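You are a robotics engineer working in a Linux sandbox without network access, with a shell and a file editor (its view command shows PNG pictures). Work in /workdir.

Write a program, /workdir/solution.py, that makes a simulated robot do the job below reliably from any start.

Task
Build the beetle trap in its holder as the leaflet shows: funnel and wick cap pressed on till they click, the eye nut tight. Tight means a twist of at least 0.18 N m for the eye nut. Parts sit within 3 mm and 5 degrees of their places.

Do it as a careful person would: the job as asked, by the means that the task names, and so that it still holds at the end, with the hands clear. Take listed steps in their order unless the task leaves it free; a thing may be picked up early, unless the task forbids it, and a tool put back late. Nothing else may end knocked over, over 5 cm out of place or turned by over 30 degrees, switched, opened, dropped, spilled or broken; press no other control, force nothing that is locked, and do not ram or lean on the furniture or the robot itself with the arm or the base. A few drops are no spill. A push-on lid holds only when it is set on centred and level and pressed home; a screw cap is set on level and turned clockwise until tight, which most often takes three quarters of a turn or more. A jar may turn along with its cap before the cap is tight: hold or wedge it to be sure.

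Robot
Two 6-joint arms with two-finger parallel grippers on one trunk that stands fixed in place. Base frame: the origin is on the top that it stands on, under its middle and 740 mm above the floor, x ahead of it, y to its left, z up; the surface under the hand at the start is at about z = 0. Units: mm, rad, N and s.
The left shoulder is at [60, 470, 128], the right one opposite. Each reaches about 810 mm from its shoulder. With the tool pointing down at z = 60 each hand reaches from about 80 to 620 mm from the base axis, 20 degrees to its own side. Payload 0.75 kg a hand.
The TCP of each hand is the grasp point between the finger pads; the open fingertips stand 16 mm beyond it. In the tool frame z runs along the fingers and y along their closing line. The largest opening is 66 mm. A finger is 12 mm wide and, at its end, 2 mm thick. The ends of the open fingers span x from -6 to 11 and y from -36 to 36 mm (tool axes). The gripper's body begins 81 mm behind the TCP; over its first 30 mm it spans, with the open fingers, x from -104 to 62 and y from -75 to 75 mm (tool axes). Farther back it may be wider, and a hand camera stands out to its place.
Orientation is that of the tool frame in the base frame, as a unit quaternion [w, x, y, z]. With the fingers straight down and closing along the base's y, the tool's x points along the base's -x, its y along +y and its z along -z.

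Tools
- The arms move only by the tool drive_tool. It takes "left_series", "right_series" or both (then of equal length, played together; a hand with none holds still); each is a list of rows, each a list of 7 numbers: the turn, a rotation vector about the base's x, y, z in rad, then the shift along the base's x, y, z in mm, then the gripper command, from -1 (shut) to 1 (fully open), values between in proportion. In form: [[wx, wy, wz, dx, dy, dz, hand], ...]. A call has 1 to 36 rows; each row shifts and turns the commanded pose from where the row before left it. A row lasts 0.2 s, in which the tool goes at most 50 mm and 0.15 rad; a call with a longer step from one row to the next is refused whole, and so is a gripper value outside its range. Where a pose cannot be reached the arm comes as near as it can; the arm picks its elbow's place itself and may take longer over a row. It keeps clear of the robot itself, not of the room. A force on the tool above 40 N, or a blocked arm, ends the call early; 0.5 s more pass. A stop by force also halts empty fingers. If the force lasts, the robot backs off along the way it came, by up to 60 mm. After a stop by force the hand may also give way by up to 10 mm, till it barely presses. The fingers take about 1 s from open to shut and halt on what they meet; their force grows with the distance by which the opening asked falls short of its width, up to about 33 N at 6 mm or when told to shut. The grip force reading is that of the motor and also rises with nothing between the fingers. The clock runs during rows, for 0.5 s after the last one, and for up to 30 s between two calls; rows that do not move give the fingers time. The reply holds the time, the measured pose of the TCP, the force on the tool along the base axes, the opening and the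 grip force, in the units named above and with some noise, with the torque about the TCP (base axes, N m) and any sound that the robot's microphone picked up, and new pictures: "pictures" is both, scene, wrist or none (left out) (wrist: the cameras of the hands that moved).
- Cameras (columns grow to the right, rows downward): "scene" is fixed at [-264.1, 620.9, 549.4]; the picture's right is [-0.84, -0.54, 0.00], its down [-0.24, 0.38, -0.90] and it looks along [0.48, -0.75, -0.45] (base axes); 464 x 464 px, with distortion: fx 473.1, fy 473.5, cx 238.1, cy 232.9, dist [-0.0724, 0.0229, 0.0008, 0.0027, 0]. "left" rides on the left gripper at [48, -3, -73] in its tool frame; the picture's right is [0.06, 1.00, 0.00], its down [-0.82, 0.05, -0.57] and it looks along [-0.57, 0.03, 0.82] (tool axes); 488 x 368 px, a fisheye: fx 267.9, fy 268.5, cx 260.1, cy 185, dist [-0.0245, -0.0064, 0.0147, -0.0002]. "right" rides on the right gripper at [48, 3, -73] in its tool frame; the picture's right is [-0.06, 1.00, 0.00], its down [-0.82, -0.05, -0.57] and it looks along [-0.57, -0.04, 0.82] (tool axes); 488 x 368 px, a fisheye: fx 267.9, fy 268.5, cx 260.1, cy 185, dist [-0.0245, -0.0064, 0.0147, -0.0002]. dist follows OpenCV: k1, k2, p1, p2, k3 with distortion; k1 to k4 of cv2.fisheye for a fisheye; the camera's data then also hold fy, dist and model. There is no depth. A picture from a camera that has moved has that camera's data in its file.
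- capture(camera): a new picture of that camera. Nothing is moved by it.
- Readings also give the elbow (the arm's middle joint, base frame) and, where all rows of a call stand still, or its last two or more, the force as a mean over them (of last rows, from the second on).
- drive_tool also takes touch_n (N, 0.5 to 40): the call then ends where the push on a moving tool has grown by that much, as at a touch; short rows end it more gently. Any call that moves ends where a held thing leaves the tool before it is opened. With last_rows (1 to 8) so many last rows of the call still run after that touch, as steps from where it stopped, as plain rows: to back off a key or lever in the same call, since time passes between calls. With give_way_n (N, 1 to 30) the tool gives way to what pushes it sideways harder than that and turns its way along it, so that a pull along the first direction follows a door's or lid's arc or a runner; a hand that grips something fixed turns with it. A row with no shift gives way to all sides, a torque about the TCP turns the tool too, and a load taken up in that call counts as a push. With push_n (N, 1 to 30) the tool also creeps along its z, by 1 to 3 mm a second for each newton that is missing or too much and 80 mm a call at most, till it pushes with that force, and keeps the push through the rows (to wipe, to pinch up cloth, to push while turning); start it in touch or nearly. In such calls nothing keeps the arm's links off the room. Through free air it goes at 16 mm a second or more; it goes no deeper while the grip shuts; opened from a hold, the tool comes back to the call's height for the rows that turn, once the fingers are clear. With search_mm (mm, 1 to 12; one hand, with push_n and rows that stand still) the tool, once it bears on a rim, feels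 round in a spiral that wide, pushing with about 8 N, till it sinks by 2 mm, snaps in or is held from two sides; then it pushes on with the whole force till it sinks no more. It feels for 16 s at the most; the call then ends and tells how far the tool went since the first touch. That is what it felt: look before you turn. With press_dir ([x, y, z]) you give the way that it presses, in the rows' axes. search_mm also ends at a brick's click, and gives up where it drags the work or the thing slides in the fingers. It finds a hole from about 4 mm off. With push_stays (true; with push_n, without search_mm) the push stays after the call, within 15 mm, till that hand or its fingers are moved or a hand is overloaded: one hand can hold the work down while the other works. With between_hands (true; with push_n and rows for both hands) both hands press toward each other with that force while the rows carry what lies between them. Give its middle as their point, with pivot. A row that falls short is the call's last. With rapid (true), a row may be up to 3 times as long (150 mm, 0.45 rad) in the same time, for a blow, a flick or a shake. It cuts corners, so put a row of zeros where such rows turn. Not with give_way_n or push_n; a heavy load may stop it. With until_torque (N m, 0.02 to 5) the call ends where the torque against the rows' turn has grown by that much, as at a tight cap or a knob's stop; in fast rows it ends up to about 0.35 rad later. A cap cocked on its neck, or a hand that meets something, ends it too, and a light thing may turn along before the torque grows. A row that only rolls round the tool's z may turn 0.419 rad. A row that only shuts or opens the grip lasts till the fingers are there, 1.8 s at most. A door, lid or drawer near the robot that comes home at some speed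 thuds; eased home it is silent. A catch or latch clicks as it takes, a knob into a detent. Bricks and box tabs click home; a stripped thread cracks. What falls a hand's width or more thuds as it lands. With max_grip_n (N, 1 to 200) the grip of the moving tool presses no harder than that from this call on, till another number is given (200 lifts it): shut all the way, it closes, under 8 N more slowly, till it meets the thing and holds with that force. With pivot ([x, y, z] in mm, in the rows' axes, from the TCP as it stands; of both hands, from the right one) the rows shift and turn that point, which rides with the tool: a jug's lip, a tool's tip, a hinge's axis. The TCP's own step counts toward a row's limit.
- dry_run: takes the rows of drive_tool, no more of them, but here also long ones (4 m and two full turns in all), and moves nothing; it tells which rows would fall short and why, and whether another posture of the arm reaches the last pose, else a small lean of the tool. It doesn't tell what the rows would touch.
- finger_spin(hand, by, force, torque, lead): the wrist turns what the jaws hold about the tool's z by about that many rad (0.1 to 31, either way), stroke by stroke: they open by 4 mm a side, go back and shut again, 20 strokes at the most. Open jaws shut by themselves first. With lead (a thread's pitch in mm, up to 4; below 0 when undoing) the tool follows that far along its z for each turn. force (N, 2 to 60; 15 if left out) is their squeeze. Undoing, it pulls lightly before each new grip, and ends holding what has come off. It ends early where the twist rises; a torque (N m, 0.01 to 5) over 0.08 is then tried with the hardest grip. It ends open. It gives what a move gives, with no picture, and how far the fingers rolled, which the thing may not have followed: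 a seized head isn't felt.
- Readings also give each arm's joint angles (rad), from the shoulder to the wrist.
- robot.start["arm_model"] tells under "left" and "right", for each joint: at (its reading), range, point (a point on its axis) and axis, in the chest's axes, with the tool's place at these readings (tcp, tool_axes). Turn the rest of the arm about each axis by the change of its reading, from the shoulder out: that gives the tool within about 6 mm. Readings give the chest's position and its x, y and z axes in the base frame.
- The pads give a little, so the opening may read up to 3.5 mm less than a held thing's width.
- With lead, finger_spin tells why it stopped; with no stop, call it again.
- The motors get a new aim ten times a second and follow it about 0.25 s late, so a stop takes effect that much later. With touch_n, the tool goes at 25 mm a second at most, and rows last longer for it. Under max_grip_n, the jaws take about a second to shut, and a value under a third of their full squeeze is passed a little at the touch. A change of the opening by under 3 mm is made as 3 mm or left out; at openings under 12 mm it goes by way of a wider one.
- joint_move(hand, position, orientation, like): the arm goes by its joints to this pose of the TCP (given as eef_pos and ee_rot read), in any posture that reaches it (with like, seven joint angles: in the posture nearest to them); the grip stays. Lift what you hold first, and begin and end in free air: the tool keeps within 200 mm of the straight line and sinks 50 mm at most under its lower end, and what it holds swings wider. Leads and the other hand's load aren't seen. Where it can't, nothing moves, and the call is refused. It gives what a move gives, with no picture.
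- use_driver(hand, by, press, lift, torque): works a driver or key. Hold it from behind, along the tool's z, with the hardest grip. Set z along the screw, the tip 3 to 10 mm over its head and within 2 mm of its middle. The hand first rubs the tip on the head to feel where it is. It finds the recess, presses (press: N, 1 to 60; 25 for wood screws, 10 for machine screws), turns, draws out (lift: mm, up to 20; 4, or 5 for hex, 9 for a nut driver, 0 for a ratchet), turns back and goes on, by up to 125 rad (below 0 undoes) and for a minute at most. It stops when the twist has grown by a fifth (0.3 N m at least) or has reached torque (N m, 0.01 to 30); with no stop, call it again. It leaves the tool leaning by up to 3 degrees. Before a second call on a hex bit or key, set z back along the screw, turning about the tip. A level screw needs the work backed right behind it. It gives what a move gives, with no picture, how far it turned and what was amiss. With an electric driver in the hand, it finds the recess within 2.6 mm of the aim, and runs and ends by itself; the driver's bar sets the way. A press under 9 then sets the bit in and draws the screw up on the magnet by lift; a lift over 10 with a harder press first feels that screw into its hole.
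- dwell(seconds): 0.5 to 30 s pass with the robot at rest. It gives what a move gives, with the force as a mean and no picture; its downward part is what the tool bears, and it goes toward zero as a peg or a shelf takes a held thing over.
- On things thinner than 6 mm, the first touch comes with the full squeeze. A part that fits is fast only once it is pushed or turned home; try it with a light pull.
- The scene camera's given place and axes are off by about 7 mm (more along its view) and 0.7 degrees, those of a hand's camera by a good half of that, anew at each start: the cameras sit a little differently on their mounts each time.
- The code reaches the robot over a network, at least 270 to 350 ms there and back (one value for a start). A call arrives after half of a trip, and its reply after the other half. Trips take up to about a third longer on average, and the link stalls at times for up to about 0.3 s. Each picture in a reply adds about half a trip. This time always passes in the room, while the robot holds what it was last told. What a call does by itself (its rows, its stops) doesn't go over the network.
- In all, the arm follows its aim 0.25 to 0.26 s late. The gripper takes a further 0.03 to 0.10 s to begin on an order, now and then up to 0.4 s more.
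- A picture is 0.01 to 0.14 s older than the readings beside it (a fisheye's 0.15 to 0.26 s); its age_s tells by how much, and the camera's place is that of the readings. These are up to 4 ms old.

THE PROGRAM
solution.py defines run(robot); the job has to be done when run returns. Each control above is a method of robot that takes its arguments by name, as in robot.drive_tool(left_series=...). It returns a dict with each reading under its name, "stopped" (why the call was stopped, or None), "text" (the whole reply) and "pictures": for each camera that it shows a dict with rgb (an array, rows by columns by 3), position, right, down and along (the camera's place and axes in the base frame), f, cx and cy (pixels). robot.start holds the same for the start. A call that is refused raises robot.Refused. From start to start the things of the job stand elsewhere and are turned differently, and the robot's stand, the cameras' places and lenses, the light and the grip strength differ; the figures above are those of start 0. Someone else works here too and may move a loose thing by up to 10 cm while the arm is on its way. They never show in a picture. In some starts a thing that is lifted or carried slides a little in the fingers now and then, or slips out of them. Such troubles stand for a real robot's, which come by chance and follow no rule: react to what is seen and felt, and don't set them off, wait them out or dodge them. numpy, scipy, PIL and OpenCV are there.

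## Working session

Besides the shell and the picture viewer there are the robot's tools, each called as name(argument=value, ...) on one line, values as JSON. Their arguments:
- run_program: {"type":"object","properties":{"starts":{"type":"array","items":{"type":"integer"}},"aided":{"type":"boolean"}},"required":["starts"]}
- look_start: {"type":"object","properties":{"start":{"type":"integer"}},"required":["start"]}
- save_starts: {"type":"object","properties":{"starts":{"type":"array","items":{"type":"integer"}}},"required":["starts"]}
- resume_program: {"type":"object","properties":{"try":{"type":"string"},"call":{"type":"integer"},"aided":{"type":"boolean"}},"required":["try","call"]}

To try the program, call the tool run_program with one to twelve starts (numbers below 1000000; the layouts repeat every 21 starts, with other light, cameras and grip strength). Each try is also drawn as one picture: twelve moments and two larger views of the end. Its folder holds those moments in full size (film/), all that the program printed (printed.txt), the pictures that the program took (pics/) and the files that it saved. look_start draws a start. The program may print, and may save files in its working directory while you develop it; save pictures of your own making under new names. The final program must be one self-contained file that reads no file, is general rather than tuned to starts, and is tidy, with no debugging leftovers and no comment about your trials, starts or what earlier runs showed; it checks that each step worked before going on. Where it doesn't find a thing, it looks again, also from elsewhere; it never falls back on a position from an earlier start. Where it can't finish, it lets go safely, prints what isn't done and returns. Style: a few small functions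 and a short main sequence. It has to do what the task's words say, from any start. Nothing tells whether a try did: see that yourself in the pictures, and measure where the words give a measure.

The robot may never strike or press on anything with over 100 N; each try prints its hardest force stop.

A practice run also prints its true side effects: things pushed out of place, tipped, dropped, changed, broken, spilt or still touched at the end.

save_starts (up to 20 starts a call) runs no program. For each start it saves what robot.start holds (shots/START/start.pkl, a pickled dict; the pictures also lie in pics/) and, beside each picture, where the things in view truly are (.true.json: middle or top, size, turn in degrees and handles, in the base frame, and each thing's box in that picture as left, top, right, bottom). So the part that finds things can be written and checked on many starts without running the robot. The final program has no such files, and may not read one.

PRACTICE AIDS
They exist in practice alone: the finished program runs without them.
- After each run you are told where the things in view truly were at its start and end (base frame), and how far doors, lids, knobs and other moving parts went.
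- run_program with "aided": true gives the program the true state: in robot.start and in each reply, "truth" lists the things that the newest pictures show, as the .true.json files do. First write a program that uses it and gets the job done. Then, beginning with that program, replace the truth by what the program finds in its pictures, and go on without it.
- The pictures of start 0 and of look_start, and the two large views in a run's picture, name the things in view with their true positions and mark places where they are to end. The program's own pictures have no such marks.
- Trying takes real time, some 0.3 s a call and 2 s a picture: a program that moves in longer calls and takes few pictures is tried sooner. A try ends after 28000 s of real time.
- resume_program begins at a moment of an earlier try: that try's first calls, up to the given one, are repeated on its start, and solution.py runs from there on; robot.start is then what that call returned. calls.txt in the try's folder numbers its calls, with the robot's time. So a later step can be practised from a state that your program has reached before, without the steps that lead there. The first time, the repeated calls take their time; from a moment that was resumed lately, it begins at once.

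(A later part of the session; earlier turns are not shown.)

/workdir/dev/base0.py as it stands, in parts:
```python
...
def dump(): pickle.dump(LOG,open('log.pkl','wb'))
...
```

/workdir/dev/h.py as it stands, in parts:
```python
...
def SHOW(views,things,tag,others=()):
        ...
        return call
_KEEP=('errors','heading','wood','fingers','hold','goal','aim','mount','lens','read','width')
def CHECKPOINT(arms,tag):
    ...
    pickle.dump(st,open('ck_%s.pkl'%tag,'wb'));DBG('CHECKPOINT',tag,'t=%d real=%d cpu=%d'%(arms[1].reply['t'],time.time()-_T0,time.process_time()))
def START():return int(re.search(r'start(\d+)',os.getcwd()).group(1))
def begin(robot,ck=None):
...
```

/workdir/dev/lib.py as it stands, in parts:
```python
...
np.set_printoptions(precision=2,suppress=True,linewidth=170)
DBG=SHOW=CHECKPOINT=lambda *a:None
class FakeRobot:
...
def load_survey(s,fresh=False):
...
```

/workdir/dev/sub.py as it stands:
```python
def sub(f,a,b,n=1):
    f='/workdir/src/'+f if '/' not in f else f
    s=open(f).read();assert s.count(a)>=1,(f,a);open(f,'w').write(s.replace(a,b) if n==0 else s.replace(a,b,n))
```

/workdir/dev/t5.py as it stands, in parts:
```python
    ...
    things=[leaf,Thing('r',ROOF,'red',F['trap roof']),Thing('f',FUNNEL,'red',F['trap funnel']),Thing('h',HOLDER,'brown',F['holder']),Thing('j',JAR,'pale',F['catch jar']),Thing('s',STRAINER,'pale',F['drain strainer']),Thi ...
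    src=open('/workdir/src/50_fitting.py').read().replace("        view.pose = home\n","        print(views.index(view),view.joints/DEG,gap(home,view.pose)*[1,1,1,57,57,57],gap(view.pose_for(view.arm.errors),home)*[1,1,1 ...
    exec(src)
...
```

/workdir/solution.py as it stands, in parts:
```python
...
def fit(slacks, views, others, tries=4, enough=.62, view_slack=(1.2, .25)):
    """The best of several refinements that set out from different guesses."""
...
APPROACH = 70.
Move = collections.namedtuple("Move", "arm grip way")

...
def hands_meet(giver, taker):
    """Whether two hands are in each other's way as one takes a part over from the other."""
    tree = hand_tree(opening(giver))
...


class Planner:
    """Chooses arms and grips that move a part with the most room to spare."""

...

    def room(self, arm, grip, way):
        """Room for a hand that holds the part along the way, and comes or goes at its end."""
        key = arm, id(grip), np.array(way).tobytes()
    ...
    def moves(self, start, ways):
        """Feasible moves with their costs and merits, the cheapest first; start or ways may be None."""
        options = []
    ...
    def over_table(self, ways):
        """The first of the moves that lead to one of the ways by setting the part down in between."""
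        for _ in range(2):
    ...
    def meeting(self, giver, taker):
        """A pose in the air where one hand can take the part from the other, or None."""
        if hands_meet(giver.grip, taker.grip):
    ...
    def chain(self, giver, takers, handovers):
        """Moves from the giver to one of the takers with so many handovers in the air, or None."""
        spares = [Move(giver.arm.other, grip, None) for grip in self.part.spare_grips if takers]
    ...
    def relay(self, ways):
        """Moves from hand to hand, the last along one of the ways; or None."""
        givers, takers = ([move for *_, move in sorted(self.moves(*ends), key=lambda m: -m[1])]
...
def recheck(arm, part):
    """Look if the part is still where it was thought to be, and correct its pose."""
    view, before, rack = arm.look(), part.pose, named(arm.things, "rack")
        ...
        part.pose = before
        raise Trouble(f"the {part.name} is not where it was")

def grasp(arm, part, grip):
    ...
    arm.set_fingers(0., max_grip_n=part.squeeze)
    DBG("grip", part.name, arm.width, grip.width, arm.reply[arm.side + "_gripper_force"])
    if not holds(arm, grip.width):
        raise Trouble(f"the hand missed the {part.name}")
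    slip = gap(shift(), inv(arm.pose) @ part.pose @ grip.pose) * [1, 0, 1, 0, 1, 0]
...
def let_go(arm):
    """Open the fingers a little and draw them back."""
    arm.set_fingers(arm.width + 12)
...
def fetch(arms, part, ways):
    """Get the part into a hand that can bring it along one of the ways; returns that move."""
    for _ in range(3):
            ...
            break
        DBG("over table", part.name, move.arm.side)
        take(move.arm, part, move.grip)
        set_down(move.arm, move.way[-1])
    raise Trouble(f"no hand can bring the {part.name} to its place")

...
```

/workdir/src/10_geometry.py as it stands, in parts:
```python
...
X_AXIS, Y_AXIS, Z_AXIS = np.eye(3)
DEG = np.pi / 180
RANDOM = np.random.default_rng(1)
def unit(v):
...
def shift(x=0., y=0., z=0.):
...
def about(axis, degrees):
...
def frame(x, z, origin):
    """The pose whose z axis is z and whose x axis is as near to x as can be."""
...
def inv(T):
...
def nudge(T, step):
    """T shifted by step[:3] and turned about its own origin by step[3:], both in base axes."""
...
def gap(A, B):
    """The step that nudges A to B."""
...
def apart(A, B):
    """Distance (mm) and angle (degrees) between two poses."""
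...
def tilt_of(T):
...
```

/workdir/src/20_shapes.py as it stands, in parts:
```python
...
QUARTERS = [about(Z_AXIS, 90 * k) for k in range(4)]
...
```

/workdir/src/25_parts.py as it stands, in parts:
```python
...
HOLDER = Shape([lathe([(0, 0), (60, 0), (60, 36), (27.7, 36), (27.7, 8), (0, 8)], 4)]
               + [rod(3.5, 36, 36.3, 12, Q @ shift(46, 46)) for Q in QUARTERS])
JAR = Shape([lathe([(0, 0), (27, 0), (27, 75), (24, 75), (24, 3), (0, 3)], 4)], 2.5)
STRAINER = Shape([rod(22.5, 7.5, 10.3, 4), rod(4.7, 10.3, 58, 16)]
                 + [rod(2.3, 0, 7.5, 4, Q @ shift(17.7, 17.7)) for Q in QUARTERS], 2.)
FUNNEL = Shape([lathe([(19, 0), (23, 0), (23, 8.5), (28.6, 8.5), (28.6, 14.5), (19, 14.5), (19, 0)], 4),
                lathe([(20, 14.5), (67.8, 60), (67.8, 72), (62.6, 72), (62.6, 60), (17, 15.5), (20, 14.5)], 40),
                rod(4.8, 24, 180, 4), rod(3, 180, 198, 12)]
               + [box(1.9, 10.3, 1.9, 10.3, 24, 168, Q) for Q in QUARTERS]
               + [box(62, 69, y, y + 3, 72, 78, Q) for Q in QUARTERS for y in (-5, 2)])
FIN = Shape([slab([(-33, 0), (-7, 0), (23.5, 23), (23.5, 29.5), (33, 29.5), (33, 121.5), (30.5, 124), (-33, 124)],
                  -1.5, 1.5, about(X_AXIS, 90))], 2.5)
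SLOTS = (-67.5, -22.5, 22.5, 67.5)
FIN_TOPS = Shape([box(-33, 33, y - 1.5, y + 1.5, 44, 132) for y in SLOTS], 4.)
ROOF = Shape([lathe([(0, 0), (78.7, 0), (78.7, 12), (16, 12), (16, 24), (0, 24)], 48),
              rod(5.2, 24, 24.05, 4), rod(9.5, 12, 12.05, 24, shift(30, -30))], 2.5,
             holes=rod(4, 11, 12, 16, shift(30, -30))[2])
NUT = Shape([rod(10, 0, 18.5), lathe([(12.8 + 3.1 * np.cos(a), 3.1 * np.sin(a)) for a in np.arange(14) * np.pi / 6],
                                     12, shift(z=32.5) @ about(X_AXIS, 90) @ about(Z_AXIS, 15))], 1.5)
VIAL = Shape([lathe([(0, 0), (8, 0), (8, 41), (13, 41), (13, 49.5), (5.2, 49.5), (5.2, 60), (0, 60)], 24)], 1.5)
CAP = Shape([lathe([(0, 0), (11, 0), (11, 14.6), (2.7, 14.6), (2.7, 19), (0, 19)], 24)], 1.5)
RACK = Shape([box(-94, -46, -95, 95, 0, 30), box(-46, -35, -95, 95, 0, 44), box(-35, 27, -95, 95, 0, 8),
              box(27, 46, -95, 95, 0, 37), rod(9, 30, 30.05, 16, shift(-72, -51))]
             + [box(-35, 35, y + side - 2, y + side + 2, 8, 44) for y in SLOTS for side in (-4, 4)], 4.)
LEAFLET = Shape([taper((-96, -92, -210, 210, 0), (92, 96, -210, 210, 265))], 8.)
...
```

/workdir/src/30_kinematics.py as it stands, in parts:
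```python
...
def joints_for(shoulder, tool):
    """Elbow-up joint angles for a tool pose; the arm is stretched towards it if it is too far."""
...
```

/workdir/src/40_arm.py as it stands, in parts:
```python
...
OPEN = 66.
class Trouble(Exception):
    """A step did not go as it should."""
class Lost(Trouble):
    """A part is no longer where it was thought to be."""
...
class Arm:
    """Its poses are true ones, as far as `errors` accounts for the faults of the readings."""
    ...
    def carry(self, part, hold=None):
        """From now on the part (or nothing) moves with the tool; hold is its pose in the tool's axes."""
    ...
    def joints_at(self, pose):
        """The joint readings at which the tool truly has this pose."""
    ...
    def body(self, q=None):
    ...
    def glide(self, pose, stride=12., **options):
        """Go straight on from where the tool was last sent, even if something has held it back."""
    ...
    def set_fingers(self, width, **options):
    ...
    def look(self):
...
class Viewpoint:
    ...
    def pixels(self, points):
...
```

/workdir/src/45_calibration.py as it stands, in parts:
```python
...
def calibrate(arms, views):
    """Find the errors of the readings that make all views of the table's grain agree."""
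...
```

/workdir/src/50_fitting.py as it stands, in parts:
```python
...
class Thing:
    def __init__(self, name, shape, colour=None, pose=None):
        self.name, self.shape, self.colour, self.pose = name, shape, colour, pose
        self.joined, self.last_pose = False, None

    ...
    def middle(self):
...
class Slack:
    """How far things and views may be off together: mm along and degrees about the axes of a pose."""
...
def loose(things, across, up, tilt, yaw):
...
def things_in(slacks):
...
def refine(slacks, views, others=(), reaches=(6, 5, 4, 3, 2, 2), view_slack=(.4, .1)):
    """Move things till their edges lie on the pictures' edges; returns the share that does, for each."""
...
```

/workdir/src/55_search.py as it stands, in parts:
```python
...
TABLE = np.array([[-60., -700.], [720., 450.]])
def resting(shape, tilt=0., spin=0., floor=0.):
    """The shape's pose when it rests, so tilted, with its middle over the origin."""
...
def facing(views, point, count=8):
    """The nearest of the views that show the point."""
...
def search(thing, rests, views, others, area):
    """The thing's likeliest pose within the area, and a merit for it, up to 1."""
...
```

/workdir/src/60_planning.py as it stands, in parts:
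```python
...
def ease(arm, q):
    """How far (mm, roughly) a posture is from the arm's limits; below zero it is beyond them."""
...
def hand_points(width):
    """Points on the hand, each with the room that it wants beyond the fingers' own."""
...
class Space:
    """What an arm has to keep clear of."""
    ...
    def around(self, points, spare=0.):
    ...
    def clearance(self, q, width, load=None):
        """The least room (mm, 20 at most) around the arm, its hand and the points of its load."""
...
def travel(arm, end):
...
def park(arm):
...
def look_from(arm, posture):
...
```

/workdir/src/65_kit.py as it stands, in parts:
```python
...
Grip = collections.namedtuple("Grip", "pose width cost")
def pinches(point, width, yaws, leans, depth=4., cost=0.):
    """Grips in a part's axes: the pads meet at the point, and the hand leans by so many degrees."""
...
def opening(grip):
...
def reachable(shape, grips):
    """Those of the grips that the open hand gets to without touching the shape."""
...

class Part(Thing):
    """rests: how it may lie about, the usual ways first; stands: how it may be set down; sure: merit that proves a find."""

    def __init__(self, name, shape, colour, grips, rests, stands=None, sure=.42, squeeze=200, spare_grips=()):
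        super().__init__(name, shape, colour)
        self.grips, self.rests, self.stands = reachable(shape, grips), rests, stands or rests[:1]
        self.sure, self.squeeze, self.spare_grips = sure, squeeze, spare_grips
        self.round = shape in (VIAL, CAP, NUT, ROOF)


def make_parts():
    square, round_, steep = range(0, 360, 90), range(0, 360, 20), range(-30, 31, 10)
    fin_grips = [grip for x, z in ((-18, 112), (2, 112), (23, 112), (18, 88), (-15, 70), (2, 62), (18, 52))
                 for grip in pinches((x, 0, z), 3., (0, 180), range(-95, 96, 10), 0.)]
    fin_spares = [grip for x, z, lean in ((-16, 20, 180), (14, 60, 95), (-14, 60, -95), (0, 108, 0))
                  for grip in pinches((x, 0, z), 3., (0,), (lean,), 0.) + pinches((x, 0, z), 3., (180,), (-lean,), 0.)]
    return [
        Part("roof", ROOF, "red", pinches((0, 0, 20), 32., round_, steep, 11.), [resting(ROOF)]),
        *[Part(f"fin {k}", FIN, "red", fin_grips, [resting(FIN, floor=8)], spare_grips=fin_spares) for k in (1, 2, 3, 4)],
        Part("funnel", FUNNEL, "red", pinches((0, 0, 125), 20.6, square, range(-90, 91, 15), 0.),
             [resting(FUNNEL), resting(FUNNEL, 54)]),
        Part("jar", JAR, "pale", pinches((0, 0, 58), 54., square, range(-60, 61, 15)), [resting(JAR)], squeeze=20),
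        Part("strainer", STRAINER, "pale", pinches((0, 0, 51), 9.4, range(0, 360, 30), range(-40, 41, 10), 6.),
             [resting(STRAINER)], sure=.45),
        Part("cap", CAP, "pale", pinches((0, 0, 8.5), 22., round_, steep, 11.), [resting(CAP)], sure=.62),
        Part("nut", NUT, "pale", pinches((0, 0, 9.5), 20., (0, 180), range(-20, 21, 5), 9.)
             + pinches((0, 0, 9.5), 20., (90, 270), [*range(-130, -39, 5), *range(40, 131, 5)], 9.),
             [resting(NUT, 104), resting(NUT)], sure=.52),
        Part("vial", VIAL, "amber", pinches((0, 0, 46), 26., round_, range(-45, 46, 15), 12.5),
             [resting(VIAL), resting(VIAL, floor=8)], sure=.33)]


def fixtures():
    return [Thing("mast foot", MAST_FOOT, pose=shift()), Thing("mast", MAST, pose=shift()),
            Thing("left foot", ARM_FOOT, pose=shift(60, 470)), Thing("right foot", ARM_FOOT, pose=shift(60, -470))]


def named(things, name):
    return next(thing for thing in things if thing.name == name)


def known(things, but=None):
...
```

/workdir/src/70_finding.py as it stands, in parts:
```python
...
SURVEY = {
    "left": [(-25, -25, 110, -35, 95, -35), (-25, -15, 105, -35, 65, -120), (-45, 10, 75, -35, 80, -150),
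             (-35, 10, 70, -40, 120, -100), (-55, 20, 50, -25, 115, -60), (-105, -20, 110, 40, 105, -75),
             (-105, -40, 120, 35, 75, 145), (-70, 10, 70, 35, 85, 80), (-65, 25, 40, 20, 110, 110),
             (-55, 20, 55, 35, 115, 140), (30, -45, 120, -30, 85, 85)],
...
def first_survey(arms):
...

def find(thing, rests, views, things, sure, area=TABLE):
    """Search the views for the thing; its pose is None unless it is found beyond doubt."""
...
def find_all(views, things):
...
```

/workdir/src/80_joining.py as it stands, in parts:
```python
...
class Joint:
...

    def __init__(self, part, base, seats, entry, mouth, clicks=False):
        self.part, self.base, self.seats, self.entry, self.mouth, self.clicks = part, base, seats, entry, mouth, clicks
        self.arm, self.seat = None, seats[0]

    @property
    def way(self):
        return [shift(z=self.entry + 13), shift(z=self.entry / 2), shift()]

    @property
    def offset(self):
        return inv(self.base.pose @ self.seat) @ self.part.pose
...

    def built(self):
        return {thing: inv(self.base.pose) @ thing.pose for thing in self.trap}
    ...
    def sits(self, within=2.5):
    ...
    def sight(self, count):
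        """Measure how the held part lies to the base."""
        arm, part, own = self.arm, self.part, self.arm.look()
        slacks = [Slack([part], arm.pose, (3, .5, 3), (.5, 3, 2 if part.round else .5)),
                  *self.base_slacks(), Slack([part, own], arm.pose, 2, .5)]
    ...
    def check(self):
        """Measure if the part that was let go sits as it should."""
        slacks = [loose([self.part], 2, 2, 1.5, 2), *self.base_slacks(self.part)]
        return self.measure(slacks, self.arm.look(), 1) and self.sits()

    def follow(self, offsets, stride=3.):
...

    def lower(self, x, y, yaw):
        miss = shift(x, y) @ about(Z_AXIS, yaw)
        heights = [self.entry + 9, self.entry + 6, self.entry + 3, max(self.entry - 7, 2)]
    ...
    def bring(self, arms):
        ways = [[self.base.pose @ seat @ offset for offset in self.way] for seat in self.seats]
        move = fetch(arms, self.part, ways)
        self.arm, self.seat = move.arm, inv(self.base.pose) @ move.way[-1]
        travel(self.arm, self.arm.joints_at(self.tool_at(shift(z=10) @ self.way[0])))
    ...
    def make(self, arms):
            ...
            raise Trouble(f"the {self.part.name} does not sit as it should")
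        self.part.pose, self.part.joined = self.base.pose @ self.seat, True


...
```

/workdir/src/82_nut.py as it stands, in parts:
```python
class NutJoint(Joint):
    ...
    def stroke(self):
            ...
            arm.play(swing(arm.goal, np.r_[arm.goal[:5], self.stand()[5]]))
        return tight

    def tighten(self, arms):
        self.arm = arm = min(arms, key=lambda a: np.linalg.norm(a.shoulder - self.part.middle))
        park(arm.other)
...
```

```bash
cd /workdir && cat > src/75_handling.py <<'EOF'


# ---------------------------------------------------------------- planning a part's way to its seat
# A way is the list of a part's poses from free air to where it is left.

APPROACH = 70.
Move = collections.namedtuple("Move", "arm grip way")


def down_to(pose):
    return [shift(z=50) @ pose, pose]


def slant(tool):
    return np.arccos(np.clip(-tool[2, 2], -1, 1)) / DEG


@functools.cache
def hand_tree(width):
    return cKDTree(hand_points(width)[0])


def hands_meet(giver, taker):
    """Whether two hands are in each other's way as one takes a part over from the other."""
    tree = hand_tree(opening(giver))
    poses = [shift(z=a) @ inv(giver.pose) @ taker.pose @ shift(z=-b) for a, b in ((0, 0), (0, 35), (35, 0))]
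    return any(tree.query(carry(pose, tree.data), distance_upper_bound=12)[0].min() < 12 for pose in poses)


class Planner:
    """Chooses arms and grips that move a part with the most room to spare."""

    def __init__(self, arms, part):
        self.arms, self.part, self.rooms = arms, part, {}
        self.spaces = {arm: Space(arm, [part], alone=True) for arm in arms}
        self.held = [(arm, Grip(inv(arm.hold), arm.held_width, 0.)) for arm in arms if arm.load is part]

    def room(self, arm, grip, way):
        """Room for a hand that holds the part along the way, and comes or goes at its end."""
        key = arm, id(grip), np.array(way).tobytes()
        if key not in self.rooms:
            held = [(pose @ grip.pose, grip.width) for pose in way]
            free = [(held[-1][0] @ shift(z=-back), opening(grip)) for back in (0, APPROACH / 2, APPROACH)]
            self.rooms[key] = self.spaces[arm].room(held + free) if slant(held[-1][0]) < 110 else -1.
        return self.rooms[key]

    def moves(self, start, ways):
        """Feasible moves with their costs and merits, the cheapest first; start or ways may be None."""
        held, options = self.held if start is self.part.pose else [], []
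        for (arm, grip), way in itertools.product(held or itertools.product(self.arms, self.part.grips), ways or [None]):
            legs = ([] if way is None else [way]) + ([] if start is None or held else [down_to(start)])
            cost = grip.cost + sum(slant(leg[-1] @ grip.pose) for leg in legs) / 40 + (arm.side == "left")
            options.append((cost, legs, Move(arm, grip, way)))
        for cost, legs, move in sorted(options, key=lambda option: option[0]):
            if all(self.room(move.arm, move.grip, leg) > 1.5 for leg in legs):
                yield cost, min([7.] + [self.room(move.arm, move.grip, leg) for leg in legs]) - cost, move

    def best(self, start, ways):
        best = -np.inf, None
        for cost, merit, move in self.moves(start, ways):
            if 7 - cost <= best[0]:
                break
            best = max(best, (merit, move), key=lambda b: b[0])
        return best[1]

    def is_free(self, pose):
        points, holder = carry(pose, self.part.shape.cloud), named(self.arms[0].things, "holder")
        return (self.spaces[self.arms[0]].tree.query(points)[0].min() > 35
                and np.linalg.norm(points[:, :2] - holder.pose[:2, 3], axis=1).min() > 110)

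    def places(self, ways, later=None):
        """Ways down to free places from which the part can go on along one of the ways (in a later planner's world)."""
        later, found = later or self, []
        for _ in range(200):
            stand = self.part.stands[RANDOM.integers(len(self.part.stands))]
            pose = shift(*RANDOM.uniform([130, -450], [480, 150])) @ about(Z_AXIS, RANDOM.uniform(0, 360)) @ stand
            if len(found) < 12 and self.is_free(pose) and next(later.moves(pose, ways), None):
                found.append(down_to(pose))
        return found

    def over_table(self, ways, later=None):
        """The first of the moves that lead to one of the ways by setting the part down in between."""
        for _ in range(2):
            ways, later = self.places(ways, later), None
            move = ways and self.best(self.part.pose, ways)
            if move or not ways:
                return move

    def meeting(self, giver, taker):
        """A pose in the air where one hand can take the part from the other, or None."""
        if hands_meet(giver.grip, taker.grip):
            return None
        a, b = giver.grip.pose[:3, 2], taker.grip.pose[:3, 2]
        own, across = inv(frame(a - b, a + b, self.part.shape.middle)), taker.arm.shoulder - giver.arm.shoulder
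        poses = [frame(unit(across) + RANDOM.normal(size=3) * .3, [.3, 0, -1] + RANDOM.normal(size=3) * .4,
                       RANDOM.uniform([200, -100, 170], [420, 150, 330])) @ own for _ in range(150)]
        eases = [min(ease(move.arm, joints_for(move.arm.shoulder, pose @ move.grip.pose)) for move in (giver, taker))
                 for pose in poses]
        for k in np.argsort(eases)[::-1][:25]:
            load = carry(poses[k], self.part.shape.cloud)
            if eases[k] > 25 and self.spaces[giver.arm].around(load) > 19 and all(
                    self.room(move.arm, move.grip, [poses[k]]) > 14 for move in (giver, taker)):
                return poses[k]

    def chain(self, giver, takers, handovers):
        """Moves from the giver to one of the takers with so many handovers in the air, or None."""
        spares = [Move(giver.arm.other, grip, None) for grip in self.part.spare_grips if takers]
        for taker in takers if handovers == 1 else spares:
            pose = self.meeting(giver, taker)
            rest = pose is not None and ([taker] if handovers == 1 else self.chain(taker, takers, handovers - 1))
            if rest:
                return [giver._replace(way=[pose]), *rest]

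    def relay(self, ways):
        """Moves from hand to hand, the last along one of the ways; or None."""
        givers, takers = ([move for *_, move in sorted(self.moves(*ends), key=lambda m: -m[1])]
                          for ends in ((self.part.pose, None), (None, ways)))
        for handovers, tries in ((1, [takers[:8], takers[8:]]), (2, [takers[:8]]), (3, [takers[:8]])):
            for some, giver in itertools.product(tries, givers if handovers == 1 else givers[:10]):
                moves = self.chain(giver, [t for t in some if (t.arm is giver.arm) == (handovers == 2)], handovers)
                if moves:
                    return moves


# ---------------------------------------------------------------- taking things and setting them down

def holds(arm, width):
    return max(width - 5, .6) < arm.width < width + 2.5


def recheck(arm, part):
    """Look if the part is still where it was thought to be, and correct its pose."""
    view, before, rack = arm.look(), part.pose, named(arm.things, "rack")
    if part is arm.other.load:
        slacks = [Slack([part], arm.other.pose, (2.5, .3, 2.5), (.5, 2, .5)), loose([part], 2, 2, .5, .5)]
    elif part.shape is FIN and tilt_of(part.pose) < 10 and part.pose[2, 3] < 20:
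        racked = [thing for thing in known(arm.things, part) if thing.shape is FIN and thing.pose[2, 3] < 20]
        slacks = [loose([part], .7, .3, .3, .3), loose([part, rack, *racked], 3, 1, .4, 1.5)]
    else:
        slacks = [loose([part], 4, .7, .7, 6)]
    support = fit(slacks, [view], known(arm.things), view_slack=(.2, .05))[part]
    DBG("recheck", part.name, support, gap(before, part.pose))
    SHOW([view], things_in(slacks), "recheck", known(arm.things))
    if support < .33:
        part.pose = before
        raise Trouble("the handover failed") if arm.other.load else Lost(part, "is not where it was")


def watch_hold(arm):
    """Correct the hold if the part has slid in the fingers; returns the picture that tells."""
    view, part, others = arm.look(), arm.load, known(arm.things) + arm.body()
    still, slid = (Thing(part.name, part.shape, part.colour, part.pose) for _ in range(2))
    others.remove(part)
    stayed = refine([Slack([still], arm.pose, (1.5, .5, 1.5), (.5, 1.5, .5))], [view], others)[still]
    moved = stayed < .6 and fit([Slack([slid], arm.pose, (7, .5, 7), (.5, 10, 4))], [view], others, 10)[slid]
    DBG("hold", part.name, stayed, moved, gap(shift(), inv(arm.pose) @ nudge(arm.pose, gap(part.pose, slid.pose))), arm.width)
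    SHOW([view], [slid if moved > stayed + .12 else still], "hold", others)
    if moved > stayed + .12:
        arm.carry(part, inv(arm.pose) @ slid.pose)
    return view


def grasp(arm, part, grip):
    arm.fingers = 1.
    travel(arm, arm.joints_at(part.pose @ grip.pose @ shift(z=-APPROACH)))
    recheck(arm, part)
    arm.set_fingers(opening(grip))
    if all(arm.move(part.pose @ grip.pose @ shift(z=-back)) for back in (25, 8, 0)):
        DBG("take", gap(part.pose @ grip.pose, arm.pose))
        arm.set_fingers(0., max_grip_n=part.squeeze)
    DBG("grip", part.name, arm.width, grip.width, arm.reply[arm.side + "_gripper_force"])
    if not holds(arm, grip.width):
        arm.set_fingers(opening(grip))
        arm.move(arm.pose @ shift(z=-APPROACH))
        raise Trouble(f"the hand missed the {part.name}")
    slip = gap(shift(), inv(arm.pose) @ part.pose @ grip.pose) * [1, 0, 1, 0, 1, 0]
    arm.carry(part, nudge(shift(), slip) @ inv(grip.pose))
    arm.held_width = grip.width


def take(arm, part, grip):
    park(arm.other)
    if arm.load is not part:
        grasp(arm, part, grip)
        arm.glide(shift(z=50) @ arm.pose)


def take_over(arm, grip, pose):
    giver, part = arm.other, arm.other.load
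    travel(giver, giver.joints_at(pose @ inv(giver.hold)))
    watch_hold(giver)
    grasp(arm, part, grip)
    let_go(giver)
    giver.move(giver.pose @ shift(z=-35))


def let_go(arm):
    """Open the fingers a little and draw them back."""
    arm.set_fingers(arm.width + 12)
    arm.carry(None)
    arm.move(arm.pose @ shift(z=-30))


def set_down(arm, pose):
    part = arm.load
    travel(arm, arm.joints_at(shift(z=50) @ pose @ inv(arm.hold)))
    watch_hold(arm)
    tool = pose @ inv(arm.hold)
    for height in (15, 5):
        arm.move(shift(z=height) @ tool)
    arm.glide(shift(z=-1.5) @ tool, 3.)
    DBG("set down", gap(tool, arm.pose))
    let_go(arm)
    part.pose = pose


def shift_over_table(part, move):
    if not move:
        raise Trouble(f"no hand can bring the {part.name} to its place")
    DBG("over table", part.name, move.arm.side, move.way[-1][:3, 3])
    take(move.arm, part, move.grip)
    set_down(move.arm, move.way[-1])


def fetch(arms, part, ways):
    """Get the part into a hand that can bring it along one of the ways; returns that move."""
    for _ in range(4):
        planner = Planner(arms, part)
        move = planner.best(part.pose, ways)
        moves = [move] if move else part.spare_grips and planner.relay(ways)
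        if moves:
            DBG("moves", part.name, *[(m.arm.side, round(slant(m.way[-1] @ m.grip.pose))) for m in moves])
            take(moves[0].arm, part, moves[0].grip)
            for giver, taker in itertools.pairwise(moves):
                take_over(taker.arm, taker.grip, giver.way[-1])
            return moves[-1]
        shift_over_table(part, part.stands and planner.over_table(ways))
    raise Trouble(f"the {part.name} does not get nearer to its place")


def withdraw(arm):
    """Draw an empty hand straight back from what is near it."""
    for _ in range(3):
        back = arm.pose @ shift(z=-25)
        if not arm.load and Space(arm).clearance(arm.joints, arm.width) < 10 and ease(arm, arm.joints_at(back)) > 0:
            arm.move(back)


def put_down(arms):
    """Set down what a hand still holds: on a free place, or else as low as it gets."""
    for arm in (arm for arm in arms if arm.load):
        with contextlib.suppress(Trouble):
            shift_over_table(arm.load, arm.load.stands and Planner(arms, arm.load).over_table(None))
        if arm.load:
            part, lowest = arm.load, carry(arm.load.pose, arm.load.shape.cloud)[:, 2].min()
            arm.move(shift(z=-lowest) @ arm.pose, touch_n=8)
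            let_go(arm)
            raise Lost(part, "was let go")
EOF
python - <<'EOF'
exec(open('/workdir/dev/sub.py').read())
sub('65_kit.py','stands or rests[:1]','rests[:1] if stands is None else stands')
sub('65_kit.py','[resting(FIN, floor=8)], spare_grips=fin_spares)','[resting(FIN, floor=8)], [], spare_grips=fin_spares)')
sub('80_joining.py','''    def __init__(self, part, base, seats, entry, mouth, clicks=False):
        self.part, self.base, self.seats, self.entry, self.mouth, self.clicks = part, base, seats, entry, mouth, clicks
        self.arm, self.seat = None, seats[0]
''','''    def __init__(self, part, base, seats, entry, mouth=None, clicks=False):
        self.part, self.base, self.seats, self.entry, self.clicks = part, base, seats, entry, clicks
        self.arm, self.seat, self.mouth = None, seats[0], mouth or (0, 0, entry)
''')
sub('80_joining.py','''    @property
    def offset(self):''','''    @property
    def ways(self):
        return [[self.base.pose @ seat @ offset for offset in self.way] for seat in self.seats]

    @property
    def offset(self):''')
sub('80_joining.py','''        arm, part, own = self.arm, self.part, self.arm.look()
''','''        arm, part, own = self.arm, self.part, watch_hold(self.arm)
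''')
sub('80_joining.py','''        ways = [[self.base.pose @ seat @ offset for offset in self.way] for seat in self.seats]
        move = fetch(arms, self.part, ways)
''','''        move = fetch(arms, self.part, self.ways)
''')
sub('80_joining.py','''        slacks = [loose([self.part], 2, 2, 1.5, 2), *self.base_slacks(self.part)]
        return self.measure(slacks, self.arm.look(), 1) and self.sits()
''','''        for count in (1, 3):
            slacks = [loose([self.part], 2, 2, 1.5, 2), *self.base_slacks(self.part)]
            if self.measure(slacks, self.arm.look(), count) and self.sits():
                return True
        return False
''')
sub('80_joining.py','''        self.part.pose, self.part.joined = self.base.pose @ self.seat, True
''','''        self.finish(arms)
        self.part.joined = True

    def finish(self, arms):
        """The seats are all alike, so the part counts as sitting in the first."""
        self.part.pose = self.base.pose @ self.seats[0]
''')
sub('82_nut.py','''    def tighten(self, arms):
''','''    def finish(self, arms):
''')
sub('82_nut.py','''        return tight
''','''        return tight
''')
s=open('/workdir/src/82_nut.py').read()
s=s[:s.rindex('        return tight')]+'''        if not (tight and self.check() and self.offset[2, 3] < -1.5):
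            raise Trouble("the nut is not tight")
'''
open('/workdir/src/82_nut.py','w').write(s)
EOF
cat > src/90_main.py <<'EOF'


# ---------------------------------------------------------------- the job

def set_up(robot):
    things = [*fixtures(), *make_parts(), Thing("holder", HOLDER, "brown"), Thing("rack", RACK, "brown"),
              Thing("leaflet", LEAFLET, "pale")]
    arms = left, right = Arm(robot, "left", things), Arm(robot, "right", things)
    left.other, right.other = right, left
    return arms, things


def leaflet_steps(things):
    holder, jar, strainer, funnel, roof, nut, vial, cap = (
        named(things, name) for name in "holder jar strainer funnel roof nut vial cap".split())
    spins = [about(Z_AXIS, angle) for angle in range(0, 360, 30)]
    return [Joint(jar, holder, [shift(z=8) @ Q for Q in QUARTERS], 28),
            Joint(strainer, jar, [shift(z=3) @ Q for Q in QUARTERS], 72),
            Joint(funnel, jar, [shift(z=66.5) @ Q for Q in QUARTERS], 8.5, clicks=True),
            *[FinJoint(named(things, f"fin {k}"), funnel, [Q @ shift(39, 0, 42.5)], 0, (-10, 0, 60))
              for k, Q in enumerate(QUARTERS, 1)],
            RoofJoint(roof, funnel, [shift(z=160.5) @ about(Z_AXIS, -90)], 31.5),
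            NutJoint(nut, roof, [shift(z=27.5) @ spin for spin in spins], 10),
            Joint(vial, roof, [shift(30, -30, -28.5) @ spin for spin in spins], 41),
            Joint(cap, vial, [shift(z=50.5) @ spin for spin in spins], 10, clicks=True)]


@contextlib.contextmanager
def imagined(steps):
    """The parts as they will be after these steps."""
    poses = {step.part: step.part.pose for step in steps}
    for step in steps:
        step.part.pose = step.base.pose @ step.seats[0]
    yield
    for part, pose in poses.items():
        part.pose = pose


def make_room(arms, steps):
    """Move parts aside that lie where the trap is to stand, or that it would keep the hands from."""
    site = steps[0].base.pose[:2, 3]
    for k, step in enumerate(steps):
        part = step.part
        if k and part.stands and part.pose is not None and np.linalg.norm(part.middle[:2] - site) < 260:
            with imagined(steps[:k]):
                later, ways = Planner(arms, part), step.ways
            on_site = np.linalg.norm(part.middle[:2] - site) < 70
            if on_site or not (later.best(part.pose, ways) or later.over_table(ways)):
                shift_over_table(part, Planner(arms, part).over_table(ways, later))


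def persist(arms, action, tries=7):
    """Carry out the action; after a trouble get clear, look for what is lost, and try again."""
    for attempt in range(1, tries + 1):
        try:
            for arm in arms if attempt > 1 else ():
                withdraw(arm)
            if attempt in (4, 6):
                put_down(arms)
            return action()
        except Trouble as trouble:
            DBG("TROUBLE", trouble)
            print(f"{trouble}{'; trying again' * (attempt < tries)}")
    raise Trouble("giving up")


def carry_out(arms, step):
    if step.part.pose is None:
        find_again(arms, step.part)
    step.make(arms)


def build(arms, things, steps):
    views = first_survey(arms)
    calibrate(arms, views)
    find_all(views, things)
    persist(arms, lambda: find_site(arms, things))
    CHECKPOINT(arms, "found")
    with contextlib.suppress(Trouble):
        persist(arms, lambda: make_room(arms, steps), 3)
    for step in steps:
        persist(arms, functools.partial(carry_out, arms, step))
        CHECKPOINT(arms, step.part.name.replace(" ", ""))


def run(robot):
    arms, things = set_up(robot)
    steps = leaflet_steps(things)
    with contextlib.suppress(Trouble):
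        build(arms, things, steps)
    with contextlib.suppress(Trouble):
        put_down(arms)
    for arm in arms:
        with contextlib.suppress(Trouble):
            withdraw(arm)
            park(arm)
    missing = [step.part.name for step in steps if not step.part.joined]
    print("Not fitted: " + ", ".join(missing) if missing else "The trap is built.")
EOF
export OMP_NUM_THREADS=1 OPENBLAS_NUM_THREADS=1; cat > dev/f1.py <<'EOF'
exec(open('/workdir/dev/lib.py').read())
ims=[]
for s,p in ((10,(290,-40,40)),(10,None),(19,None)):
    arms,views,truth=load_survey(s)
    if p is None:p=[t['centre'] for t in truth if t['name']==('wick cap' if s==10 else 'eye nut')][0]
    print(s,[(t['name'],t['centre'],t.get('tilt')) for t in truth if t['name'] in('lure vial','wick cap','eye nut','trap funnel')])
    for v in facing(views,np.array(p,float),5):
        uv=v.pixels(np.array(p,float));h=45;sc=300/(2*h);M=np.array([[sc,0,150-sc*uv[0]],[0,sc,150-sc*uv[1]]])
        ims.append(cv2.warpAffine(np.ascontiguousarray(v.rgb[...,::-1]),M,(300,300),flags=cv2.INTER_CUBIC))
cv2.imwrite('m.png',np.vstack([np.hstack(ims[i:i+5]) for i in range(0,15,5)]))
EOF
python dev/f1.py
```

```text
10 [('lure vial', [274.0, -47.0, 38.0], 0), ('trap funnel', [248.0, -158.0, 78.0], 63), ('eye nut', [111.0, -331.0, 8.0], 104), ('wick cap', [166.0, -185.0, 10.0], 0)]
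10 [('lure vial', [274.0, -47.0, 38.0], 0), ('trap funnel', [248.0, -158.0, 78.0], 63), ('eye nut', [111.0, -331.0, 8.0], 104), ('wick cap', [166.0, -185.0, 10.0], 0)]
19 [('lure vial', [83.0, -215.0, 30.0], 0), ('trap funnel', [284.0, -268.0, 77.0], 54), ('eye nut', [176.0, -273.0, 8.0], 104), ('wick cap', [232.0, -392.0, 10.0], 0)]
```

View /workdir/m.png

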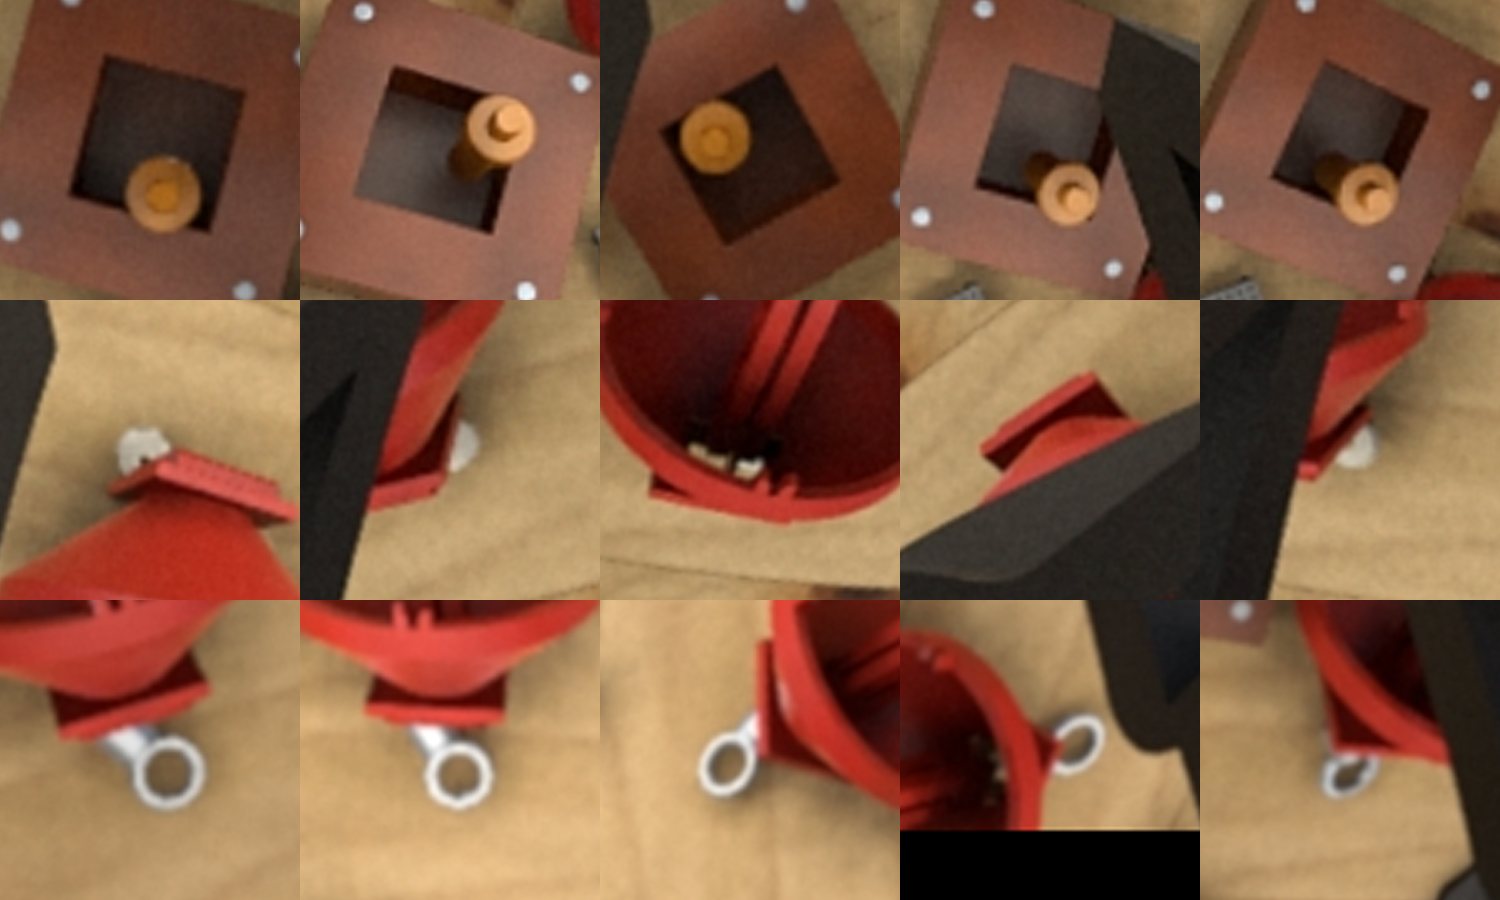

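```bash
cd /workdir && python - <<'EOF'
exec(open('/workdir/dev/sub.py').read())
s=open('/workdir/src/70_finding.py').read()
s=s[:s.index('def find(thing')]+'''def survey(arms):
    """Pictures of the whole table, from those places that are clear of what has been built."""
    views = []
    for arm in arms:
        park(arm.other)
        for posture in np.array(SURVEY[arm.side]) * DEG:
            if Space(arm).clearance(posture, OPEN) > 18:
                with contextlib.suppress(NoWay):
                    views.append(look_from(arm, posture))
    return views


def around(point, reach):
    return np.clip([point[:2] - reach, point[:2] + reach], *TABLE)


def find(thing, rests, views, others, area=TABLE):
    """Search the views for the thing; tells if it was found beyond doubt, and only then sets its pose."""
    best = 0., None
    for _ in range(3):
        if best[0] < thing.sure + .08:
            best = max(best, search(thing, rests, views, others, area), key=lambda found: found[0])
    DBG("find", thing.name, best[0], best[1] is not None and best[1][:3, 3], best[1] is not None and tilt_of(best[1]))
    if best[0] > thing.sure:
        thing.pose = best[1]
    return best[0] > thing.sure


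def find_part(part, rests, views, things):
    """Search near the part's last place, then the whole table, and then in and on the holder."""
    others, holder = known(things, part), named(things, "holder")
    areas = [TABLE] if part.last_pose is None else [around(part.last_pose[:3, 3], 170), TABLE]
    if any(find(part, rests, views, others, area) for area in areas) or holder.pose is None:
        return
    others.remove(holder)
    for floor, reach in ((8, 24), (36, 60)) if part.shape.radius < 40 else ():
        if find(part, [shift(z=floor) @ rest for rest in rests], views, others, around(holder.middle, reach)):
            return


def find_rack(views, things):
    """The fins show where the rack is, and the rack which way they point."""
    tops, rack = Thing("fin tops", FIN_TOPS, "red", sure=.36), named(things, "rack")
    if not find(tops, [resting(FIN_TOPS, floor=44)], views, known(things)):
        return
    views = facing(views, tops.middle)
    ways = [Thing("rack", RACK, "brown", tops.pose @ about(Z_AXIS, angle)) for angle in (0, 180)]
    way = np.argmax([refine([loose([way], .5, .1, .1, .3)], views, [tops], (3, 2))[way] for way in ways])
    rack.pose = tops.pose @ about(Z_AXIS, 180 * way)
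    for k, y in enumerate(SLOTS, 1):
        named(things, f"fin {k}").pose = rack.pose @ shift(0, y, 8)


def find_all(views, things):
    """Find what is missing, big things first, so that they are not taken for small ones."""
    for name in ("roof", "rack", "funnel", "holder", "leaflet", "jar", "strainer", "cap", "nut", "vial"):
        thing = named(things, name)
        if thing.pose is not None:
            continue
        if name == "rack":
            find_rack(views, things)
        elif isinstance(thing, Part):
            find_part(thing, thing.rests, views, things)
        elif find(thing, [resting(thing.shape)], views, known(things)) and name == "holder":
            thing.pose = max((thing.pose @ Q for Q in QUARTERS), key=lambda pose: pose[0, 0])


def find_site(arms, things):
    """Nothing is moved before all that is big enough to be in the way has been found."""
    big = [thing for thing in things if thing.shape.radius > 50]
    if any(thing.pose is None for thing in big):
        find_all(survey(arms), things)
    for thing in big:
        if thing.pose is None:
            raise Trouble(f"the {thing.name} is not to be seen")


def shows_at(part, pose, views, things):
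    """Whether the views show the part at or near this pose; if so, that becomes its pose."""
    trial = Thing(part.name, part.shape, part.colour, pose)
    support = fit([loose([trial], 3, 1, 1, 3)], facing(views, trial.middle), known(things, part), 3, .5, (.6, .15))
    DBG("hunch", part.name, support[trial], trial.pose[:3, 3])
    if support[trial] > part.sure:
        part.pose = trial.pose
    return support[trial] > part.sure


def find_again(arms, part, hunches):
    """Look for a lost part: at the poses where it may well be, and then lying any way up."""
    views, things = survey(arms), arms[0].things
    if not any(shows_at(part, pose, views, things) for pose in hunches):
        find_part(part, part.rests + part.falls, views, things)
    KEEP(views, arms)
    if part.pose is None:
        raise Trouble(f"the {part.name} is not to be seen")
'''
open('/workdir/src/70_finding.py','w').write(s)
sub('50_fitting.py','''    def __init__(self, name, shape, colour=None, pose=None):
        self.name, self.shape, self.colour, self.pose = name, shape, colour, pose
''','''    """sure: the merit that proves a find; joined: it is part of the trap by now."""

    def __init__(self, name, shape, colour=None, pose=None, sure=.45):
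        self.name, self.shape, self.colour, self.pose, self.sure = name, shape, colour, pose, sure
''')
s=open('/workdir/src/65_kit.py').read()
a,b=s.index('class Part(Thing)'),s.index('def fixtures')
s=s[:a]+'''class Part(Thing):
    """rests: how it usually lies about; falls: how else it may land; stands: how it may be set down."""

    def __init__(self, name, shape, colour, sure, grips, rests, falls=(), stands=None, squeeze=200, spare_grips=()):
        super().__init__(name, shape, colour, sure=sure)
        self.grips, self.spare_grips, self.squeeze = reachable(shape, grips), spare_grips, squeeze
        self.rests, self.falls = ([resting(shape, *lie) for lie in lies] for lies in (rests, falls))
        self.stands = self.rests[:1] if stands is None else [resting(shape, *lie) for lie in stands]
        self.round = shape in (VIAL, CAP, NUT, ROOF)


def make_fin(name):
    grips = [grip for x, z in ((-18, 112), (2, 112), (23, 112), (18, 88), (-15, 70), (2, 62), (18, 52))
             for grip in pinches((x, 0, z), 3., (0, 180), range(-95, 96, 10), 0.)]
    by_edges = [Grip(frame(way * Z_AXIS, side * Y_AXIS, (-4.75, 0, 21)) @ shift(-3, 0, -14), 56.5, 5.)
                for way in (1, -1) for side in (1, -1)]
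    spares = [grip for x, z, lean in ((-16, 20, 180), (14, 60, 95), (-14, 60, -95), (0, 108, 0))
              for grip in pinches((x, 0, z), 3., (0,), (lean,), 0.) + pinches((x, 0, z), 3., (180,), (-lean,), 0.)]
    return Part(name, FIN, "red", .42, grips + by_edges, [], [(90,), (-90,)], [], spare_grips=spares)


def make_parts():
    square, round_, upright = range(0, 360, 90), range(0, 360, 30), [(0,)]
    return [
        Part("roof", ROOF, "red", .42, pinches((0, 0, 20), 32., range(0, 360, 20), range(-30, 31, 10), 11.), upright),
        *[make_fin(f"fin {k}") for k in (1, 2, 3, 4)],
        Part("funnel", FUNNEL, "red", .42, pinches((0, 0, 125), 20.6, square, range(-90, 91, 15), 0.),
             [(0,), (54,)], [(117, 0), (117, 30), (117, 60)]),
        Part("jar", JAR, "pale", .42, pinches((0, 0, 58), 54., square, range(-60, 61, 15))
             + pinches((0, 0, 38), 54., square, (-135, 135), cost=3.), upright, [(90,), (180,)], [(0,), (90,)], 20),
        Part("strainer", STRAINER, "pale", .45, pinches((0, 0, 51), 9.4, round_, range(-40, 41, 10), 6.)
             + pinches((0, 0, 47), 9.4, round_, (-75, -60, 60, 75), 12., 1.), upright, [(110,)]),
        Part("cap", CAP, "pale", .62, pinches((0, 0, 8.5), 22., round_, range(-30, 31, 10), 11.)
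             + pinches((0, 0, 8), 22., round_, (-130, -50, 50, 130), 11., 1.), upright, [(90,), (157,)], [(0,), (90,)]),
        Part("nut", NUT, "pale", .52, pinches((0, 0, 9.5), 20., (0, 180), range(-20, 21, 5), 9.)
             + pinches((0, 0, 9.5), 20., (90, 270), [*range(-130, -39, 5), *range(40, 131, 5)], 9.), [(104,), (0,)]),
        Part("vial", VIAL, "amber", .33, pinches((0, 0, 46), 26., round_, range(-60, 61, 15), 12.5), upright, [(83,)])]


'''+s[b:]
open('/workdir/src/65_kit.py','w').write(s)
sub('90_main.py','''        find_again(arms, step.part)
''','''        find_again(arms, step.part, step.hunches(arms[0].things))
''')
sub('80_joining.py','''    def built(self):''','''    def hunches(self, things):
        """Where a lost part is most likely to be, but for on the table."""
        last = self.part.last_pose
        near_seat = last is not None and np.linalg.norm((last - self.base.pose @ self.seat)[:2, 3]) < 25
        return [self.base.pose @ self.seat] * near_seat + [last] * (last is not None)

    def built(self):''')
sub('80_joining.py','''    def lower(self, x, y, yaw):
        self.follow([self.tipped''','''    def hunches(self, things):
        slots = [named(things, "rack").pose @ shift(0, y, 8) for y in SLOTS]
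        fins = [thing for thing in known(things) if thing.shape is FIN]
        return super().hunches(things) + [slot for slot in slots if all(apart(slot, f.pose)[0] > 20 for f in fins)]

    def lower(self, x, y, yaw):
        self.follow([self.tipped''')
h=open('/workdir/dev/h.py').read()
h=h.replace("_KEEP=('errors'","_KEEP=('held_width','errors'").replace('''def START()''','''def KEEP(views,arms):
    _N[1]+=1;DBG('KEEP',_N[1])
    pickle.dump(dict(views=[dict(side=v.arm.side,rgb=v.rgb,pose=v.pose,joints=v.joints,hands=[(t.name,t.pose) for t in v.hands]) for v in views],
      things=[],others=[(t.name,t.pose) for t in known(arms[0].things)],arms={v.arm.side:(v.arm.errors,v.arm.wood) for v in views}),open('show_%03d.pkl'%_N[1],'wb'))
def START()''')
open('/workdir/dev/h.py','w').write(h)
sub('/workdir/dev/lib.py','DBG=SHOW=CHECKPOINT=','DBG=SHOW=CHECKPOINT=KEEP=')
sub('90_main.py','''    find_all(views, things)
    persist''','''    find_all(views, things)
    KEEP(views, arms)
    persist''')
EOF
export OMP_NUM_THREADS=1 OPENBLAS_NUM_THREADS=1; (python dev/mkworld.py "range(0,11)" > o1.txt 2>&1 &  python dev/mkworld.py "range(11,21)" > o2.txt 2>&1; wait); cat o1.txt o2.txt
```

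```text
0 | roof 72 | fin t 55 | funne 63 | holde 62 | leafl 70 | jar 59 | strai 55 | cap 77 | nut 68 | vial 66 | []
1 | roof 68 | fin t 49 | funne 60 | holde 56 | leafl 63 | jar 62 | strai 53 | cap 72 | nut 64 | vial 54 | []
2 | roof 69 | fin t 53 | funne 58 | holde 56 | leafl 71 | jar 53 | strai 50 | cap 73 | nut 70 | vial 48 | []
3 | roof 70 | fin t 59 | funne 60 | holde 58 | leafl 76 | jar 61 | strai 55 | cap 76 | nut 71 | vial 62 | []
4 | roof 72 | fin t 56 | funne 58 | holde 57 | leafl 71 | jar 59 | strai 56 | cap 77 | nut 71 | vial 65 | []
5 | roof 70 | fin t 60 | funne 59 | holde 57 | leafl 75 | jar 55 | strai 58 | cap 75 | nut 66 | vial 43 | []
6 | roof 69 | fin t 51 | funne 62 | holde 56 | leafl 69 | jar 60 | strai 59 | cap 73 | nut 64 | vial 69 | []
7 | roof 70 | fin t 55 | funne 65 | holde 59 | leafl 66 | jar 65 | strai 54 | cap 73 | nut 69 | vial 61 | []
8 | roof 72 | fin t 59 | funne 63 | holde 57 | leafl 67 | jar 63 | strai 53 | cap 72 | nut 69 | vial 56 | []
9 | roof 69 | fin t 56 | funne 60 | holde 57 | leafl 64 | jar 57 | strai 59 | cap 76 | nut 67 | vial 50 | []
10 | roof 70 | fin t 56 | funne 52 | holde 56 | leafl 74 | jar 67 | strai 55 | cap 52 | cap 18 | cap 15 | nut 66 | vial 10 | vial 53 | ['cap']
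11 | roof 71 | fin t 55 | funne 59 | holde 57 | leafl 77 | jar 62 | strai 55 | cap 73 | nut 68 | vial 57 | []
12 | roof 69 | fin t 61 | funne 58 | holde 55 | leafl 63 | jar 60 | strai 56 | cap 72 | nut 67 | vial 54 | []
13 | roof 72 | fin t 47 | funne 59 | holde 54 | leafl 67 | jar 59 | strai 53 | cap 77 | nut 71 | vial 63 | []
14 | roof 70 | fin t 52 | funne 62 | holde 57 | leafl 70 | jar 67 | strai 54 | cap 75 | nut 70 | vial 64 | []
15 | roof 60 | fin t 43 | funne 59 | holde 55 | leafl 43 | jar 56 | strai 54 | cap 66 | nut 48 | nut 9 | nut 20 | vial 55 | ['nut', 'leaflet']
16 | roof 66 | fin t 47 | funne 63 | holde 56 | leafl 64 | jar 51 | strai 57 | cap 66 | nut 66 | vial 47 | []
17 | roof 70 | fin t 53 | funne 59 | holde 55 | leafl 74 | jar 54 | strai 54 | cap 72 | nut 65 | vial 69 | []
18 | roof 70 | fin t 51 | funne 60 | holde 56 | leafl 76 | jar 54 | strai 54 | cap 74 | nut 67 | vial 67 | []
19 | roof 67 | fin t 52 | funne 60 | holde 55 | leafl 74 | jar 55 | strai 55 | cap 72 | nut 59 | vial 43 | []
20 | roof 70 | fin t 54 | funne 62 | holde 58 | leafl 69 | jar 55 | strai 54 | cap 79 | nut 67 | vial 40 | []
```

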